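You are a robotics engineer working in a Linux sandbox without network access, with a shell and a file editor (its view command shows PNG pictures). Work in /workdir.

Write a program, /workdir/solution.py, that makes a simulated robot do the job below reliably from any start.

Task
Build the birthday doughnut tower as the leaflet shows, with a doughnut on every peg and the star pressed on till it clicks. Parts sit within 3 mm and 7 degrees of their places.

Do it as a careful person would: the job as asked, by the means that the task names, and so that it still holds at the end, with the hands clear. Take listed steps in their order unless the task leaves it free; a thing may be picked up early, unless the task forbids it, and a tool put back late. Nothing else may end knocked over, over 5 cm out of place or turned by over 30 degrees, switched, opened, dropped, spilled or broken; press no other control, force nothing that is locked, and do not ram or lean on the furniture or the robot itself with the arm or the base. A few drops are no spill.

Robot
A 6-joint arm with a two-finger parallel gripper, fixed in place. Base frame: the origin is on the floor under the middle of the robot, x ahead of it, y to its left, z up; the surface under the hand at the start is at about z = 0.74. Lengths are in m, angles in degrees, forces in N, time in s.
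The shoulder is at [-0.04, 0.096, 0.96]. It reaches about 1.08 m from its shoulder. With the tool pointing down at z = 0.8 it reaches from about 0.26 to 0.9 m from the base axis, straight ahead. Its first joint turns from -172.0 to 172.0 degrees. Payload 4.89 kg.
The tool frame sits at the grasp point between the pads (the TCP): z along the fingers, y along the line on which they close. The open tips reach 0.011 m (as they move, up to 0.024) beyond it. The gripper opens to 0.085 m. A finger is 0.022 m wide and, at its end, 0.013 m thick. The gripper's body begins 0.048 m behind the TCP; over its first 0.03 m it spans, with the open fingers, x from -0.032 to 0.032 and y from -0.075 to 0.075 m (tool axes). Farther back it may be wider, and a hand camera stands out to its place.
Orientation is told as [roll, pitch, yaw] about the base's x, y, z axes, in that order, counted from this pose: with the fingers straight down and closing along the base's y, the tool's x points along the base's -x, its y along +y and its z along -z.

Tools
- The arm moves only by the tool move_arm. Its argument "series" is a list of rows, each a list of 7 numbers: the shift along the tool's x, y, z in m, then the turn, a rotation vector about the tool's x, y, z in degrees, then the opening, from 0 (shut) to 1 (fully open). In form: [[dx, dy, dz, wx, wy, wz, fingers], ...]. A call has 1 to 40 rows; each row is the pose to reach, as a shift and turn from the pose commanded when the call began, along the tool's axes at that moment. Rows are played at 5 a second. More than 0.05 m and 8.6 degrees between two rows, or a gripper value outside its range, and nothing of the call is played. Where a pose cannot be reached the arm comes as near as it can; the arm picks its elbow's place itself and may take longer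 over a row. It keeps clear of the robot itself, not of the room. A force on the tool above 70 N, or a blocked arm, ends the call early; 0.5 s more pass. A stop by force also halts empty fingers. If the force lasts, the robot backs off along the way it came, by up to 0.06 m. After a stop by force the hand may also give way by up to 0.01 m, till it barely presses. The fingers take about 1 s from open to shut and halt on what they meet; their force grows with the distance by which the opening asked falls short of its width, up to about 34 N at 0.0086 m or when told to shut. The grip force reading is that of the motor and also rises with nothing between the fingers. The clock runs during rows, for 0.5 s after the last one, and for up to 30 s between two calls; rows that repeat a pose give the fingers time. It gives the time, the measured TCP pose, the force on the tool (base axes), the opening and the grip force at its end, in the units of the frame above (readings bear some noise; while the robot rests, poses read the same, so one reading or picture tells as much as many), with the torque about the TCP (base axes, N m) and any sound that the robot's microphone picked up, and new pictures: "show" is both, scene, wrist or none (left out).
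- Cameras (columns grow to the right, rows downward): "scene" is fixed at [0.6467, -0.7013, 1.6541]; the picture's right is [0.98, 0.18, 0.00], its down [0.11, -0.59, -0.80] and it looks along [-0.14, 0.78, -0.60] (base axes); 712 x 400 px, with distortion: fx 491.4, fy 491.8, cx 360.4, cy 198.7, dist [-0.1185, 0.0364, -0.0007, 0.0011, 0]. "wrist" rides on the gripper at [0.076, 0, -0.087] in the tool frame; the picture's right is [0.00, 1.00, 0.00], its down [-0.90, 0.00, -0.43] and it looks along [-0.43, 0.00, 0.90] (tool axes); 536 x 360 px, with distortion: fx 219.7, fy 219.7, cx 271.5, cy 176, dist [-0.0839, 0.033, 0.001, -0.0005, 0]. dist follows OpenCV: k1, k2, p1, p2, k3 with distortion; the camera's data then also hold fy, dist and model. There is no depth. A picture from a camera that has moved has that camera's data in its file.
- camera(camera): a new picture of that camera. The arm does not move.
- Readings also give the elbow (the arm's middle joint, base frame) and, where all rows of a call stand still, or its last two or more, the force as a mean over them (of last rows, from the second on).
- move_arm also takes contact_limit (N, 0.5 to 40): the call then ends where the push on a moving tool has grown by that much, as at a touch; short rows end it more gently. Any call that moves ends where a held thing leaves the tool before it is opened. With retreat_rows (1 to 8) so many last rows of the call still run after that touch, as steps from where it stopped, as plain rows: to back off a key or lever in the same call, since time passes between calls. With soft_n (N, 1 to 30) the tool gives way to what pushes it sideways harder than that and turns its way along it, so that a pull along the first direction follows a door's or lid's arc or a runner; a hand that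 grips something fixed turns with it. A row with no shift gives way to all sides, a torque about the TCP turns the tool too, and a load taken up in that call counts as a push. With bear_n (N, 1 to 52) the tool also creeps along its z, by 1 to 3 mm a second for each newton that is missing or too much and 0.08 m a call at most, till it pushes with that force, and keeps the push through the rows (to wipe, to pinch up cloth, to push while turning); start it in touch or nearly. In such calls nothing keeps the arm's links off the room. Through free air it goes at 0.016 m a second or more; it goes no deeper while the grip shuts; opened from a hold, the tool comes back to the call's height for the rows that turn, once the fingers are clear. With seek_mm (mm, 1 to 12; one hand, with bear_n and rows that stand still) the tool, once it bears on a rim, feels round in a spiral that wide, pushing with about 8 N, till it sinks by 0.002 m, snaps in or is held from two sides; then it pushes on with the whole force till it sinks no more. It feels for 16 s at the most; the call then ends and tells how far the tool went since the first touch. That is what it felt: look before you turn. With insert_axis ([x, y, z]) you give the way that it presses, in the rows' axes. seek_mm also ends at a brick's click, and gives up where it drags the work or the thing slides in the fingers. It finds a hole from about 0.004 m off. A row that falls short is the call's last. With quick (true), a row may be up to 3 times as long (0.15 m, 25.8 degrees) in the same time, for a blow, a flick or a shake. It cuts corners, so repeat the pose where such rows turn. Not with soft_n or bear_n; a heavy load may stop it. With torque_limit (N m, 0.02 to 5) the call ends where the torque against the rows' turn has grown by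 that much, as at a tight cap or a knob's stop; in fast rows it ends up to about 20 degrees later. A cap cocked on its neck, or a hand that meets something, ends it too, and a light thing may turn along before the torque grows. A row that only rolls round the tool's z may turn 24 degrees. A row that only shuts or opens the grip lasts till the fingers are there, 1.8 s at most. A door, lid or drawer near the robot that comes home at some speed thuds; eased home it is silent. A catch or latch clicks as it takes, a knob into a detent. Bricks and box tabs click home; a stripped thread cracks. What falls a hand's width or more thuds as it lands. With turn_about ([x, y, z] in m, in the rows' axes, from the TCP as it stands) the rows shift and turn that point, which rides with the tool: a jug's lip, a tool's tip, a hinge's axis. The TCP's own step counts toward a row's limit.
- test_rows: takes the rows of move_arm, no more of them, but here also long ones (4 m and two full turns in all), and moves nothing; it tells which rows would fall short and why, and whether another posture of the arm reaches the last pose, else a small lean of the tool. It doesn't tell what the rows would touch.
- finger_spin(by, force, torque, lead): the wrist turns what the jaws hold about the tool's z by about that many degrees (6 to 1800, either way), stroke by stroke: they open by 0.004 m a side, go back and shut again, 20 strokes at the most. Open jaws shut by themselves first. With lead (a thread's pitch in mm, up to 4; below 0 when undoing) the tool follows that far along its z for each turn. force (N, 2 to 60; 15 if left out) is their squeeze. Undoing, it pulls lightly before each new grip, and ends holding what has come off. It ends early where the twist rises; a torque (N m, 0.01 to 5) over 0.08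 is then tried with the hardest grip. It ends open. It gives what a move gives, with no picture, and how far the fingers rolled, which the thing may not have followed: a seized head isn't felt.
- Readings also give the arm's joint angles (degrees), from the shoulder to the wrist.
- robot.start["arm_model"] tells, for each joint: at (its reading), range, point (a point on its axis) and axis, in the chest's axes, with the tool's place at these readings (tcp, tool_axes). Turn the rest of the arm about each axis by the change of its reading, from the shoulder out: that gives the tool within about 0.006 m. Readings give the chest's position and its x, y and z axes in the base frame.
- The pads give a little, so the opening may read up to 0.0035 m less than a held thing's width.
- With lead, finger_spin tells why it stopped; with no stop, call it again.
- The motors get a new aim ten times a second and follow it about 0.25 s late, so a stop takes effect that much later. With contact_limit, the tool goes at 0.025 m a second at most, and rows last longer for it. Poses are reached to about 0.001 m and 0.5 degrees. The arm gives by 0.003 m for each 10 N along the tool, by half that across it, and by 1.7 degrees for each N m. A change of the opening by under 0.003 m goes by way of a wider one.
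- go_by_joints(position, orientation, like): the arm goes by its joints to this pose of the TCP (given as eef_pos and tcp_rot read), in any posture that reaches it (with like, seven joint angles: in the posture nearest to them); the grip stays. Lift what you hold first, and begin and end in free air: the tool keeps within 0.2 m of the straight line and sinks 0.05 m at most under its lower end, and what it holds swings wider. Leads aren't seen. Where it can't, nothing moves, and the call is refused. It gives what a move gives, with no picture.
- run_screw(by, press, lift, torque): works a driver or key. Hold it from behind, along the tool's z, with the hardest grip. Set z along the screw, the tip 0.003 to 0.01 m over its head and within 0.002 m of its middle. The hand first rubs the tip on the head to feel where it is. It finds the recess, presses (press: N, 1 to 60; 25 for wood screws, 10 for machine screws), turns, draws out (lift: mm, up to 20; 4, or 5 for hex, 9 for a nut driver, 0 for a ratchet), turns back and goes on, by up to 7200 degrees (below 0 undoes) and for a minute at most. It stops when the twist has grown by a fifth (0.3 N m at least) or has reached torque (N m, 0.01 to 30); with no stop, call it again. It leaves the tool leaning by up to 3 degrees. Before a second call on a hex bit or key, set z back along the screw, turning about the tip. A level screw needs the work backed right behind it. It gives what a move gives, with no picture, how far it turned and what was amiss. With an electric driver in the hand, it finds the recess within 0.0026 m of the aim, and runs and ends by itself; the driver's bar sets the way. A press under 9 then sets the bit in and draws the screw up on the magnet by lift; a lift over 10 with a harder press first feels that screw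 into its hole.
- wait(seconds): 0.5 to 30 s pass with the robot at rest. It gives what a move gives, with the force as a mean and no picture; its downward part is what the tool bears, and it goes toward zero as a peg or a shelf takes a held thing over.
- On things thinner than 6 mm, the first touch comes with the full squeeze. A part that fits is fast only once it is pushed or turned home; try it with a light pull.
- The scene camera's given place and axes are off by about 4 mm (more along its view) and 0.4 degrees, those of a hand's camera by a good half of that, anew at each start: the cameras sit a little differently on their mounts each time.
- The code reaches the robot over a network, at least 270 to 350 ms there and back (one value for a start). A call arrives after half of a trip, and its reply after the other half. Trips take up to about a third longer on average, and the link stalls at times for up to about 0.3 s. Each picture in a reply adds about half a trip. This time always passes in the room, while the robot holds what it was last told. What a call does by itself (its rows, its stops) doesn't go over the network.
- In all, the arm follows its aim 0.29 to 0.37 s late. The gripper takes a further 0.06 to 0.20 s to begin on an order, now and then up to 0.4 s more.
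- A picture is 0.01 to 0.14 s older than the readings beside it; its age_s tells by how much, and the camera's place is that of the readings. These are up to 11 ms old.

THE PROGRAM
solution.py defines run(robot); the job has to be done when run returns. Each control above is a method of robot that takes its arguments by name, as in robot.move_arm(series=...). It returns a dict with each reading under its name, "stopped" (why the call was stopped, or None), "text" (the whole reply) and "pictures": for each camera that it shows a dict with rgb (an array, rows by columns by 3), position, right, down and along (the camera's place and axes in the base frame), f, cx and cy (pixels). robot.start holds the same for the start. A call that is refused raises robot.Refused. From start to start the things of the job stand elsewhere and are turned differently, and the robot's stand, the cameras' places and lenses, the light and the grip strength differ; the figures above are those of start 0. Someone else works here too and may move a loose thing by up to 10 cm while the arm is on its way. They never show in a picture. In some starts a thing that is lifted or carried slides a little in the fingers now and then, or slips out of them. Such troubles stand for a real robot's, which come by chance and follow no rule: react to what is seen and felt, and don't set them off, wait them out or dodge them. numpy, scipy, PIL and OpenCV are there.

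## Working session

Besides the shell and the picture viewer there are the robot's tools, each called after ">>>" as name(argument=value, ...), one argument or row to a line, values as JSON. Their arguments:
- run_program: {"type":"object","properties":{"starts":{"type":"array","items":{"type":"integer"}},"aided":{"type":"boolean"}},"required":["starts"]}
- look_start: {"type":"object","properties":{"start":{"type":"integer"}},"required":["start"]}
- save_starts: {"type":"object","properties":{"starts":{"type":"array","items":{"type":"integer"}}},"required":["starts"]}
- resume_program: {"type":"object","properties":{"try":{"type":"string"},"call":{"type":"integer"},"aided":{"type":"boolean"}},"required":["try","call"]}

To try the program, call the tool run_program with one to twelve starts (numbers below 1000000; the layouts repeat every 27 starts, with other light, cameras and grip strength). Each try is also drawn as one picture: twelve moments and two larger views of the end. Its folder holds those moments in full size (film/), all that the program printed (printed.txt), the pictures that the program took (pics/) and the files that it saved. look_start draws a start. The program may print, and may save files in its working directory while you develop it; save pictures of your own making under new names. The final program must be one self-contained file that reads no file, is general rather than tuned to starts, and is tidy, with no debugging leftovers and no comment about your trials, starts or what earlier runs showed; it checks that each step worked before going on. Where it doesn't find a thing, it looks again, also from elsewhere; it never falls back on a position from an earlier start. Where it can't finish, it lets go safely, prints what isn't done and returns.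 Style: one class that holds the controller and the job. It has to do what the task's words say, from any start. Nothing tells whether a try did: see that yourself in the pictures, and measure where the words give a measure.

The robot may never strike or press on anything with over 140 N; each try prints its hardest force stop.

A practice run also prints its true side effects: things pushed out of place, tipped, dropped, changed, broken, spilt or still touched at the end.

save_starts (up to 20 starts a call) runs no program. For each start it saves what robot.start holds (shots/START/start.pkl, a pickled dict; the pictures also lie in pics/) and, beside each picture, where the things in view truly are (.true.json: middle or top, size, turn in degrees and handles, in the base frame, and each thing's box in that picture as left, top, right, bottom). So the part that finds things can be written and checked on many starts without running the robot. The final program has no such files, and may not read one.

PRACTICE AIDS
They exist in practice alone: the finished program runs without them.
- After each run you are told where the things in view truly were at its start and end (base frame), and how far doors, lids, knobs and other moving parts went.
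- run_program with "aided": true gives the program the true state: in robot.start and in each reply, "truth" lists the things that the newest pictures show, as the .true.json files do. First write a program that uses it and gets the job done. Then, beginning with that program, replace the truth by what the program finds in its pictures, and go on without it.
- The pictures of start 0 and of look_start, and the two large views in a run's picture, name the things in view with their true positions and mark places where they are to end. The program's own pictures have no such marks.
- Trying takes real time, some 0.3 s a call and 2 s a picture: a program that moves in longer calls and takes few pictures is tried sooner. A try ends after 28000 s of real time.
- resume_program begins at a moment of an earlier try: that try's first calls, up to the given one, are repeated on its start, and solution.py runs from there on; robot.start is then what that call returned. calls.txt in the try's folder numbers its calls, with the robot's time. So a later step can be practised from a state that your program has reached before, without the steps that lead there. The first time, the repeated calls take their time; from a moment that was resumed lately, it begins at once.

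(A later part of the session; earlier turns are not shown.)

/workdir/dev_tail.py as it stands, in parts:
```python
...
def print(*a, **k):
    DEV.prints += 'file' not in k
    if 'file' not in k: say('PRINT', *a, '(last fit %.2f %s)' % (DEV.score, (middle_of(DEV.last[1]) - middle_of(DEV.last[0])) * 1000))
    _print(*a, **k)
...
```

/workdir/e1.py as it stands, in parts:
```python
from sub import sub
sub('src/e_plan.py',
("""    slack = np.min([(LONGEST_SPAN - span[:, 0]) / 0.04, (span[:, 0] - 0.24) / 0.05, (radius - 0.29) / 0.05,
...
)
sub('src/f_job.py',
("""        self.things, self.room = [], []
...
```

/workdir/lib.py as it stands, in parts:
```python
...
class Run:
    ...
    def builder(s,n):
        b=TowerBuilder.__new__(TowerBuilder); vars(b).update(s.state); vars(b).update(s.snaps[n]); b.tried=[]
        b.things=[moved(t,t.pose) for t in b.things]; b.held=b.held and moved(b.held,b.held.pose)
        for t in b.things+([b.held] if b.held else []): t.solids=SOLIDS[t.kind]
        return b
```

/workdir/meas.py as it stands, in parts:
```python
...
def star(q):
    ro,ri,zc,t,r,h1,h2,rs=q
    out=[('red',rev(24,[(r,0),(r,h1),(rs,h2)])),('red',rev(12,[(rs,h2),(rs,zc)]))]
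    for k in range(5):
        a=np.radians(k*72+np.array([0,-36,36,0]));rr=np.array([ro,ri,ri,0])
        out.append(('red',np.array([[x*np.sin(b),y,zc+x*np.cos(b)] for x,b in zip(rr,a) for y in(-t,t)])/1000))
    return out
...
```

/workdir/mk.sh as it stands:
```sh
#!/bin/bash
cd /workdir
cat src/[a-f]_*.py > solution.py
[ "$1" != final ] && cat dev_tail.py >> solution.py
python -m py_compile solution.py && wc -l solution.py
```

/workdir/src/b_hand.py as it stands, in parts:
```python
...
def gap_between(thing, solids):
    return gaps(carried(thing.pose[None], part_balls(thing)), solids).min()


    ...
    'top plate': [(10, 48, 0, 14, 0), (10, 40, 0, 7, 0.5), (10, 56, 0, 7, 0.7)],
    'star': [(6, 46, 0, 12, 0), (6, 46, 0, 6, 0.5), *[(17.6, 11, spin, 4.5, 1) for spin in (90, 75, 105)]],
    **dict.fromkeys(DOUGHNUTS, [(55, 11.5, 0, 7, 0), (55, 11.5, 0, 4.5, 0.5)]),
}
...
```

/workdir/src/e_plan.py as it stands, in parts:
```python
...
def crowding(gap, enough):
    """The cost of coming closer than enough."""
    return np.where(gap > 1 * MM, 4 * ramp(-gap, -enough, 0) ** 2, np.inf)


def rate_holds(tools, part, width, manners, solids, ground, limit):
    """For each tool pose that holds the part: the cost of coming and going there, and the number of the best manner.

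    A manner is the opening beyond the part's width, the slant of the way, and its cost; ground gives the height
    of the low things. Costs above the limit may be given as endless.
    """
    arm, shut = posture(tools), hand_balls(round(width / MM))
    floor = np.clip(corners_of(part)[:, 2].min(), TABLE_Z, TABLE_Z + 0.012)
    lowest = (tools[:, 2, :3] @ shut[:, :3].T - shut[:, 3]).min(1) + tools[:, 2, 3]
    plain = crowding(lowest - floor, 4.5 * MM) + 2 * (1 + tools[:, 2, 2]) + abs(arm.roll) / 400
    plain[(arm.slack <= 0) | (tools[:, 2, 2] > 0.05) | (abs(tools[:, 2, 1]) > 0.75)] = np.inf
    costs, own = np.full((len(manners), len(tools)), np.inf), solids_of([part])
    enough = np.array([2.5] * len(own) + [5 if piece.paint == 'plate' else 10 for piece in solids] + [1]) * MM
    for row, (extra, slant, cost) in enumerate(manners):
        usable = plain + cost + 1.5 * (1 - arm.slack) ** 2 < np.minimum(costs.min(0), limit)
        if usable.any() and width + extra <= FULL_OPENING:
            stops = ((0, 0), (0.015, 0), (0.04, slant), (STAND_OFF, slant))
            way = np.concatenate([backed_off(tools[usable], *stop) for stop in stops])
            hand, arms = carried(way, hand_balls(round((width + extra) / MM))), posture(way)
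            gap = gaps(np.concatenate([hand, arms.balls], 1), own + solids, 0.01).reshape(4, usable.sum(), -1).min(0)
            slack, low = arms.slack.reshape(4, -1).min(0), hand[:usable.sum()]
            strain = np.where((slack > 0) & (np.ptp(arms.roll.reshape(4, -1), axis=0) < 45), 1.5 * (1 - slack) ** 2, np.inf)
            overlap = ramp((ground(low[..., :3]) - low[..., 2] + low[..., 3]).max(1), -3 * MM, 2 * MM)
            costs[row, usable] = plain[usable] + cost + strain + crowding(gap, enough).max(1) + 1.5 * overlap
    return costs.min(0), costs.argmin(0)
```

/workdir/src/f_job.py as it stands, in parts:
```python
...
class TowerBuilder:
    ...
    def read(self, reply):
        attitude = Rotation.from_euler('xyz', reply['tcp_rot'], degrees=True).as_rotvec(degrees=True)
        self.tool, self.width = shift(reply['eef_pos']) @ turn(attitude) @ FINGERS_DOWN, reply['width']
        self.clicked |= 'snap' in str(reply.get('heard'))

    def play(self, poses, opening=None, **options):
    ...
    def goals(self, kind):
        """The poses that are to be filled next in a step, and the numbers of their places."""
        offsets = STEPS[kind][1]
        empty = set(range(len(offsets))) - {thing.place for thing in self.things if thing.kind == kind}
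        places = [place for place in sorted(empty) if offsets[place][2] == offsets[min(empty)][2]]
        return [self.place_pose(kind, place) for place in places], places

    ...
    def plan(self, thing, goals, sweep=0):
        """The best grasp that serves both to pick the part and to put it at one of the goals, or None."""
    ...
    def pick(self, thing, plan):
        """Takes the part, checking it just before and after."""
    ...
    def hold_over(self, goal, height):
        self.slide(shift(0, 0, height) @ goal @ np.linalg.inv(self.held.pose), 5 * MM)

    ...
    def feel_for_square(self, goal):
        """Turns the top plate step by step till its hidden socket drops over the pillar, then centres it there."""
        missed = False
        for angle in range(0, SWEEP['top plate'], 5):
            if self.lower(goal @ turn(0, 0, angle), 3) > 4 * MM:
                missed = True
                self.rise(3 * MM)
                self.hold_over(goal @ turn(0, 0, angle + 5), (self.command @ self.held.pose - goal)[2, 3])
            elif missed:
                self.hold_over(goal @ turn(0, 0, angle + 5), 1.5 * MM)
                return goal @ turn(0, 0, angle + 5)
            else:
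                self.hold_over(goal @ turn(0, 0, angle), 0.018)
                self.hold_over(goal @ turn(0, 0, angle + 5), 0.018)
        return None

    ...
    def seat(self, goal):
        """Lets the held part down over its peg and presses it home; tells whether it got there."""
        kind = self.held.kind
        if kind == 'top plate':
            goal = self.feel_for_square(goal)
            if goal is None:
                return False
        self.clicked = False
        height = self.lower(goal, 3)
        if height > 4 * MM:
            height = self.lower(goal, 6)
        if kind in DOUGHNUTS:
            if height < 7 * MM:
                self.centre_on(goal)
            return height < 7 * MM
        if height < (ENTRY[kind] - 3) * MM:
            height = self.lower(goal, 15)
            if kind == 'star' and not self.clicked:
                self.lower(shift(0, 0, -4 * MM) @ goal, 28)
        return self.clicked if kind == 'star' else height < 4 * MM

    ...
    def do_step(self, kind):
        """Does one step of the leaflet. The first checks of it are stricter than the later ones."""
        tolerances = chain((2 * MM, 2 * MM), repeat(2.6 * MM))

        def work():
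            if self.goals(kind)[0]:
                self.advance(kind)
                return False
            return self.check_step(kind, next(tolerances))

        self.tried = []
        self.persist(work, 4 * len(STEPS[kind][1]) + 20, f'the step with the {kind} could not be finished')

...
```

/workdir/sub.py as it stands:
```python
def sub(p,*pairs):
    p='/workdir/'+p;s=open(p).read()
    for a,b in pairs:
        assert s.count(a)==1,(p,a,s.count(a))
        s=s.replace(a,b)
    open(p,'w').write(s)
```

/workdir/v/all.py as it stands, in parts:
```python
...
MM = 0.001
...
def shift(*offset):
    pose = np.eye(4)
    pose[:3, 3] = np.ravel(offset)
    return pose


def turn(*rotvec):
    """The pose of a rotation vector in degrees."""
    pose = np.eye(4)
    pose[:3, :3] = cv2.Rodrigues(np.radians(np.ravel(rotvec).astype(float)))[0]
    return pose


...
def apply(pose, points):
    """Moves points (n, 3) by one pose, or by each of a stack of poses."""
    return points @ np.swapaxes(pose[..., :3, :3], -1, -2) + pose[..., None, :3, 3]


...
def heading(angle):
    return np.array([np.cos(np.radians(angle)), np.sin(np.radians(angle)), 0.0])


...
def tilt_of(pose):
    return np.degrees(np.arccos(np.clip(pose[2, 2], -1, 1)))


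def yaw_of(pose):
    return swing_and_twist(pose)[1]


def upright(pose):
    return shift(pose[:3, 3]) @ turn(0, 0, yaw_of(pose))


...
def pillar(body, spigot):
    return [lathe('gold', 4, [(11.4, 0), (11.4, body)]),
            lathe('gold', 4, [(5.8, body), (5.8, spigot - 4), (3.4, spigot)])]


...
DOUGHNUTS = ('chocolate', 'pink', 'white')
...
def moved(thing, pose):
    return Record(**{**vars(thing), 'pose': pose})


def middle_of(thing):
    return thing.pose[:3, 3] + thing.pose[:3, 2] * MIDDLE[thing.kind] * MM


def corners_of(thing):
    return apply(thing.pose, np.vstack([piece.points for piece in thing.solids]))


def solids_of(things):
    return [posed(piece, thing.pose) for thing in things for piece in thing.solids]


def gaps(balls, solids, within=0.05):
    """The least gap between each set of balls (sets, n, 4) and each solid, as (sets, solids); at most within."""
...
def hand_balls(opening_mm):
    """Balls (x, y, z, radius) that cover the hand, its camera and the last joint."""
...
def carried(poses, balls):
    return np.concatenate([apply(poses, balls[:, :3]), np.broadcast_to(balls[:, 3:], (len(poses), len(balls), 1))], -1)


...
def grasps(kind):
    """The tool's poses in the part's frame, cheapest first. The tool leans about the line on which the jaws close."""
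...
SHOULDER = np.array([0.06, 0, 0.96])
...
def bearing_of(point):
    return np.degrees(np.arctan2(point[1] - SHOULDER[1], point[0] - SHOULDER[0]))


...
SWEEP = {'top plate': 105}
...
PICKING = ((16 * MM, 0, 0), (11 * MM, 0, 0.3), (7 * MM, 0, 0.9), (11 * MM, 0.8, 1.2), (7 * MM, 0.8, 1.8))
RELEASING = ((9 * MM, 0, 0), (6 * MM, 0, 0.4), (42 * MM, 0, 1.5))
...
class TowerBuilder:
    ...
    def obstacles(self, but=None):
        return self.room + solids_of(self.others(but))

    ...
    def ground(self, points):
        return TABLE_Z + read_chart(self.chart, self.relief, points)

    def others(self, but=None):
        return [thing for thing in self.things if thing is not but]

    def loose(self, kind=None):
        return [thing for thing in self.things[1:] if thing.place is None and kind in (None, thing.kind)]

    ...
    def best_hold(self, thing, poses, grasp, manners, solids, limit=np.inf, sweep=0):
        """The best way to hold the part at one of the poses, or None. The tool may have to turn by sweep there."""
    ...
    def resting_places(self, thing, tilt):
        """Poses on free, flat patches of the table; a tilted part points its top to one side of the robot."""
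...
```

```bash
cd /workdir && cat > e6.py <<'E'
from sub import sub
sub('src/e_plan.py',
("""    costs, own = np.full((len(manners), len(tools)), np.inf), solids_of([part])
""","""    if (plain < limit).any():
        plain[plain < limit] += crowding(gaps(carried(tools[plain < limit], shut), solids, 0.01), 4 * MM).max(1)
    costs, own = np.full((len(manners), len(tools)), np.inf), solids_of([part])
"""))
sub('src/f_job.py',
("""        self.clicked |= 'snap' in str(reply.get('heard'))
""","""        sounds = str(reply.get('heard'))
        if 'snap' in sounds or 'pop' in sounds:
            self.clicked = sounds.rfind('snap') > sounds.rfind('pop')
"""),
("return self.clicked if kind == 'star' else height < 4 * MM","return self.clicked or height < 4 * MM"),
("""                self.hold_over(goal @ turn(0, 0, angle + 5), 1.5 * MM)
                return goal @ turn(0, 0, angle + 5)
""","""                self.hold_over(goal @ turn(0, 0, angle + 11), 1.5 * MM)
                self.hold_over(goal @ turn(0, 0, angle + 6.5), 1.5 * MM)
                return goal @ turn(0, 0, angle + 6.5)
"""),
('''"""Turns the top plate step by step till its hidden socket drops over the pillar, then centres it there."""''',
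'''"""Turns the top plate step by step till its hidden socket drops over the pillar.

        The socket's lead-in twists the pillar to the end of its play; a turn on and a little back centres both.
        """'''),
("tolerances = chain((2 * MM, 2 * MM), repeat(2.6 * MM))","tolerances = chain((2 * MM, 2 * MM) if kind in DOUGHNUTS else (), repeat(2.6 * MM))"),
("The first checks of it are stricter than the later ones.","Doughnuts have play on their pegs, so their first checks are stricter."),
)
E
python e6.py && cat > t23.py <<'E'
from lib import *
r=Run('013_start1')
for n in (452,501,551,601):
    b=r.builder(n); star=next(t for t in b.things if t.kind=='star'); t0=time.time()
    p=b.plan(star,b.goals('star')[0])
    print(n,tilt_of(star.pose),p and ('%.1f %.1f %.1f'%(p.grasp.cost,p.pick.cost,p.put.cost),180-tilt_of(p.pick.tool),180-tilt_of(p.put.tool),p.grasp.pose[:3,3]*1000,p.put.opening),time.time()-t0)
for s in (1,5,8,11,20,18,24,2,4,12,21,7):
    r=Run(f'013_start{s}')
    L=open(r.dir+'/dev.txt').read().split('\n')
    print(s,[l.split('yaw')[1].split()[0] for l in L if 'sits' in l and 'pillar' in l], 'lowers',[l.split('N:')[1].split()[0] for l in L[next(i for i,l in enumerate(L) if 'plan top' in l):next(i for i,l in enumerate(L) if 'plan white' in l)] if 'lower 3' in l])
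E
OMP_NUM_THREADS=1 python t23.py
```

```text
452 96.15029290659608 None 0.9732961654663086
501 96.16936986341042 ('2.9 2.4 5.0', np.float64(51.16937027921679), np.float64(45.0), array([ -0.  , -17.62,  21.55]), 0.0596) 0.264542818069458
551 96.0497842386315 ('2.9 2.6 5.0', np.float64(51.050857124605386), np.float64(45.0), array([ -0.  , -17.62,  21.55]), 0.0596) 0.26408958435058594
601 96.17381793027202 ('2.9 2.5 5.0', np.float64(51.17389518778765), np.float64(45.0), array([ -0.  , -17.62,  21.55]), 0.0596) 0.2672615051269531
1 ['-0.1', '0.4', '-3.7', '-0.2'] lowers ['9.8', '9.3', '8.9', '-0.6', '-0.6']
5 ['-0.1', '-0.1', '1.9', '1.5'] lowers ['9.7', '9.4', '9.1', '8.4', '-0.7', '-0.7']
8 ['0.3', '-0.2', '-0.0', '-3.2'] lowers ['-0.3', '-0.2', '-0.3', '8.9', '9.6', '9.9', '10.2', '10.5', '10.7', '10.7', '10.9', '10.8', '10.7', '10.7', '10.4', '10.1', '9.6', '8.9', '-0.5', '-0.3']
11 ['0.5', '0.4', '0.5', '0.5'] lowers ['10.0', '10.5', '10.5', '10.7', '10.9', '11.0', '10.8', '10.8', '10.8', '10.5', '10.2', '10.0', '9.3', '-0.3', '-0.2']
20 ['0.4', '-0.1', '-1.4', '-2.0'] lowers ['10.0', '10.2', '10.2', '10.0', '9.7', '9.1', '8.4', '-0.8', '-0.9']
18 ['1.0', '0.2', '3.0', '0.3'] lowers ['10.7', '10.3', '10.3', '9.8', '9.1', '-0.5', '-0.5', '9.5', '9.8', '10.1', '9.8', '9.9', '9.8', '9.7', '9.6', '9.3', '9.0', '8.5', '7.6', '-1.3', '-1.3']
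24 ['0.6', '1.1', '1.5', '0.9'] lowers ['11.1', '10.8', '10.8', '10.8', '10.2', '9.8', '9.0', '0.0', '0.1']
2 ['0.2', '0.5', '-1.1', '0.9'] lowers ['11.3', '11.4', '11.5', '11.3', '11.1', '10.9', '10.7', '10.4', '9.9', '0.3', '0.2']
4 ['0.2', '0.7', '-0.1', '1.7'] lowers ['10.1', '10.4', '10.4', '10.7', '10.6', '11.0', '10.6', '10.5', '10.2', '10.1', '9.6', '9.0', '-0.3', '-0.4']
12 ['0.3', '-0.7', '0.5', '-1.8'] lowers ['-0.3', '-0.7', '8.5', '9.3', '9.5', '9.9', '9.9', '12.8', '12.9', '13.0', '13.0', '12.6', '12.8', '12.5', '12.3', '12.0', '11.6', '1.8', '1.9']
21 ['0.8', '-1.1', '3.1', '1.1'] lowers ['8.9', '8.3', '-0.9', '-1.0']
7 ['0.2', '0.8', '0.8', '-0.5'] lowers ['-0.5', '-0.3', '9.1', '9.4', '9.8', '10.2', '10.5', '10.6', '10.7', '11.0', '10.8', '10.6', '10.6', '10.2', '9.9', '9.3', '8.8', '-0.5', '-0.1']
```

```bash
cd /workdir && cat > t24.py <<'E'
from lib import *
r=Run('013_start1')
for n in (452,501):
    b=r.builder(n); star=next(t for t in b.things if t.kind=='star'); S=b.obstacles(but=star); G=b.goals('star')[0]
    print(n,star.pose[:3,2],middle_of(star),bearing_of(middle_of(star)),yaw_of(G[0]),G[0][:3,3])
    for g in grasps('star'):
        if g.width<.01: continue
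        pk=b.best_hold(star,[star.pose],g,PICKING,S); pt=b.best_hold(star,G,g,RELEASING,S)
        low=apply(g.pose,hand_balls(18)[:,:3])[:,2].min()
        if pk: print('  lean %.0f'%(180-tilt_of(g.pose)),g.pose[:3,3]*1000,'low %.1f'%(low*1000),'%.1f'%g.cost,pk and '%.1f'%pk.cost,pt and '%.1f'%pt.cost,pt and pt.opening)
E
OMP_NUM_THREADS=1 python t24.py
```

```text
452 [-0.96  0.26 -0.11] [0.61 0.2  0.76] 20.02621694539535 134.9762022110757 [0.51 0.38 0.93]
  lean 75 [ 0.   20.53 11.33] low -5.6 3.9 2.4 None None
  lean 75 [ -0.   -20.53  11.33] low -39.1 3.9 3.4 None None
  lean 90 [ 0.   19.92 11.  ] low -31.0 4.0 1.6 None None
  lean 90 [ -0.   -19.92  11.  ] low -65.0 4.0 2.9 None None
  lean 82 [ 0.   20.4   8.64] low -17.3 4.2 1.5 None None
  lean 82 [ -0.   -20.4    8.64] low -55.1 4.2 2.7 None None
  lean 90 [ 0.   19.92  6.  ] low -36.0 4.4 0.9 None None
  lean 90 [ -0.   -19.92   6.  ] low -70.0 4.4 2.2 None None
501 [-0.68 -0.72 -0.11] [0.64 0.12 0.76] 11.32217199635595 134.9762022110757 [0.51 0.38 0.93]
  lean 45 [ -0.   -17.62  21.55] low -3.5 2.9 2.4 5.0 0.0596
  lean 52 [ 0.   18.84 19.16] low -4.4 3.2 1.9 None None
  lean 52 [ -0.   -18.84  19.16] low -4.4 3.2 2.1 None None
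  lean 60 [ 0.   19.75 16.63] low -5.1 3.4 1.5 None None
  lean 60 [ -0.   -19.75  16.63] low -5.1 3.4 1.7 None None
  lean 75 [ 0.   19.24 16.15] low -0.8 3.5 2.8 None None
  lean 75 [ -0.   -19.24  16.15] low -34.2 3.5 3.0 4.9 0.0596
  lean 68 [ 0.   20.31 14.  ] low -5.5 3.7 1.1 None None
  lean 68 [ -0.   -20.31  14.  ] low -22.2 3.7 1.3 None None
  lean 82 [ 0.   19.75 13.6 ] low -12.4 3.8 1.3 None None
  lean 82 [ -0.   -19.75  13.6 ] low -50.1 3.8 1.5 None None
  lean 75 [ 0.   20.53 11.33] low -5.6 3.9 0.7 None None
  lean 75 [ -0.   -20.53  11.33] low -39.1 3.9 0.9 None None
  lean 90 [ 0.   19.92 11.  ] low -31.0 4.0 0.5 None None
  lean 90 [ -0.   -19.92  11.  ] low -65.0 4.0 0.8 None None
  lean 82 [ 0.   20.4   8.64] low -17.3 4.2 0.3 None None
  lean 82 [ -0.   -20.4    8.64] low -55.1 4.2 0.5 None None
  lean 90 [ 0.   19.92  6.  ] low -36.0 4.4 0.1 None None
  lean 90 [ -0.   -19.92   6.  ] low -70.0 4.4 0.4 None None
```

```bash
cd /workdir && cat > e7.py <<'E'
from sub import sub
sub('src/b_hand.py',
("""*[(17.6, 11, spin, 4.5, 1) for spin in (90, 75, 105)]],""",
"""
             *[(17.6, height, spin, bite, cost) for spin in (90, 75, 105)
               for height, bite, cost in ((11, 4.5, 1), (10, 2.5, 1.3), (8, 0.5, 1.7))]],"""))
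s=open('src/b_hand.py').read().replace("(6, 46, 0, 6, 0.5), \n","(6, 46, 0, 6, 0.5),\n"); open('src/b_hand.py','w').write(s)
E
python e7.py && cat > t25.py <<'E'
from lib import *
rng=np.random.default_rng(int(sys.argv[1]))
t0=time.time(); print(len(grasps('star')),time.time()-t0)
for s in eval(sys.argv[2]):
    r=Run(f'013_start{s}')
    n=min(n for n,sn in r.snaps.items() if sum(t.kind=='white' and t.place is not None for t in sn['things'])==2)
    out=[]
    for k in range(8):
        b=r.builder(n); star=next(t for t in b.things if t.kind=='star')
        while True:
            p=middle_of(star)+np.r_[rng.uniform(-.1,.1,2),0]
            pose=shift(p)@turn(0,0,rng.uniform(0,360))@turn(96,0,0)@shift(0,0,-.036)
            c=corners_of(moved(star,pose)); pose=shift(0,0,min(b.ground(c).max(),.749)-c[:,2].min())@pose
            if gap_between(moved(star,pose),b.obstacles(but=star))>.003 and apply(np.linalg.inv(b.table),c)[:,0].min()>0: break
        star.pose=pose; G=b.goals('star')[0]; t0=time.time()
        p=b.plan(star,G)
        if p: out.append('%.0f/%.0f(%.1f)'%(180-tilt_of(p.grasp.pose),apply(p.grasp.pose,hand_balls(18)[:66,:3])[:,2].min()*1000,p.grasp.cost+p.pick.cost+p.put.cost))
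        else:
            for tilt in (0,96):
                rests=b.resting_places(star,tilt); q=b.plan(star,rests)
                if q: break
            if q:
                star.pose=rests[q.put.index]@q.put.spin; p=b.plan(star,G)
            out.append('NONE->%s->%s[%.0fs]'%(q and tilt,bool(p),time.time()-t0))
    print(s,out,flush=True)
E
(OMP_NUM_THREADS=1 python t25.py 0 "(1,5,8,11,20,18)" > v/o1.txt 2>&1 & OMP_NUM_THREADS=1 python t25.py 1 "(24,2,4,12,21,7)" > v/o2.txt 2>&1; wait); cat v/o1.txt v/o2.txt
```

```text
342 1.165750503540039
1 ['38/-2(7.3)', '75/-1(9.9)', '38/-2(7.9)', '52/-1(9.2)', '38/-2(7.8)', '38/-2(7.6)', '68/-1(9.3)', '38/-2(7.2)']
5 ['60/-2(8.3)', '38/-2(8.2)', '38/-2(7.3)', '38/-2(7.2)', '60/-2(8.6)', '68/-2(12.9)', '38/-2(7.8)', '60/-2(8.4)']
8 ['82/-1(12.4)', '82/-3(16.1)', 'NONE->96->True[8s]', 'NONE->96->True[11s]', '82/-3(17.8)', '82/-3(16.0)', 'NONE->96->True[6s]', '82/-3(14.9)']
11 ['60/-2(8.8)', 'NONE->96->True[8s]', '60/-2(8.6)', '38/-2(7.5)', '60/-2(9.2)', '38/-2(7.6)', '60/-2(8.6)', '75/-1(10.9)']
20 ['38/-2(7.6)', '75/-1(9.5)', '38/-2(7.6)', '60/-2(8.7)', '60/-2(8.4)', '82/-3(15.7)', '82/-3(19.8)', '60/-2(8.3)']
18 ['38/-2(7.7)', '90/-3(14.6)', '38/-2(7.1)', '75/-1(9.8)', '75/-1(9.1)', '38/-2(7.2)', '38/-2(7.2)', '38/-2(7.5)']
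342 1.6587584018707275
24 ['68/-1(9.0)', '75/-1(9.6)', '68/-2(10.2)', '75/-1(11.0)', '38/-2(7.2)', '60/-2(8.4)', '38/-2(7.9)', '38/-2(8.9)']
2 ['60/-2(8.6)', '60/-2(8.4)', '60/-2(10.7)', '38/-2(7.7)', '60/-2(8.6)', '38/-2(8.2)', '82/-3(14.3)', '60/-2(8.5)']
4 ['90/0(8.0)', '90/0(8.3)', '38/-2(7.6)', '90/0(8.0)', '38/-2(7.4)', '38/-2(7.3)', '38/-2(7.3)', '38/-2(7.3)']
12 ['38/-2(8.3)', '75/-1(10.5)', '38/-2(7.8)', '38/-2(7.9)', '38/-2(7.7)', '60/-2(8.6)', '38/-2(8.3)', '68/-1(9.2)']
21 ['60/-2(8.3)', '60/-2(9.1)', '60/-2(8.5)', '38/-2(8.6)', '60/-2(9.1)', '38/-2(7.7)', '60/-2(8.5)', 'NONE->96->True[3s]']
7 ['38/-2(8.1)', '38/-2(7.7)', '45/-3(9.0)', '38/-2(7.7)', '60/-2(8.3)', '38/-2(7.3)', '38/-2(7.6)', '60/-2(8.6)']
```

```bash
cd /workdir && ./mk.sh && cat > t26.py <<'E'
from lib import *
import re
rng=np.random.default_rng(int(sys.argv[1])); bad=[]
for s in eval(sys.argv[2]):
    r=Run(f'013_start{s}'); total=0; dear=0
    for l in open(r.dir+'/dev.txt'):
        m=re.match(r' *(\d+) +\d+ +\d+ plan ([a-z ]+) \[(.*?)\]',l)
        if not m: continue
        n=max(k for k in r.snaps if k<=int(m[1])); kind=m[2]; at=np.array(m[3].split(),float)/1000
        for k in range(4 if kind in DOUGHNUTS else 8):
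            b=r.builder(n); c=[t for t in b.loose(kind) if np.linalg.norm(middle_of(t)-at)<.02]
            if not c or tilt_of(c[0].pose)>30: break
            t=c[0]; G=b.goals(kind)[0]
            if not G: break
            for _ in range(50):
                pose=shift(heading(rng.uniform(0,360))*rng.uniform(.04,.1))@upright(t.pose)@turn(0,0,rng.uniform(-30,30))
                c=corners_of(moved(t,pose)); pose=shift(0,0,min(b.ground(c).max(),.749)-c[:,2].min())@pose
                if gap_between(moved(t,pose),b.obstacles(but=t))>.006 and apply(np.linalg.inv(b.table),c)[:,0].min()>0: break
            else: continue
            t.pose=pose; total+=1; t0=time.time()
            p=b.plan(t,G,SWEEP.get(kind,0))
            if p: dear+=p.grasp.cost+p.pick.cost+p.put.cost>7; continue
            q=b.plan(t,b.resting_places(t,0))
            L=b.room[:2]
            print(s,n,kind,middle_of(t)*1000,'reach %.2f'%np.hypot(*(middle_of(t)-SHOULDER)[:2]),'gap leaflet %.0f wall %.0f things %.0f'%tuple(1000*gap_between(t,x) for x in (b.room[:1],b.room[-3:],solids_of(b.others(t)))),'aside',bool(q),'%.0fs'%(time.time()-t0),flush=True)
            bad.append((s,n,kind,at,pose))
    print('==',s,total,'dear',dear,flush=True)
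pickle.dump(bad,open(f'v/bad{sys.argv[1]}.pkl','wb'))
E
OMP_NUM_THREADS=1 nohup python t26.py 0 "(1,5,8,11,20,18,24,2,4,12,21,7)" > v/o1.txt 2>&1 &
```

```text
1659 solution.py
```

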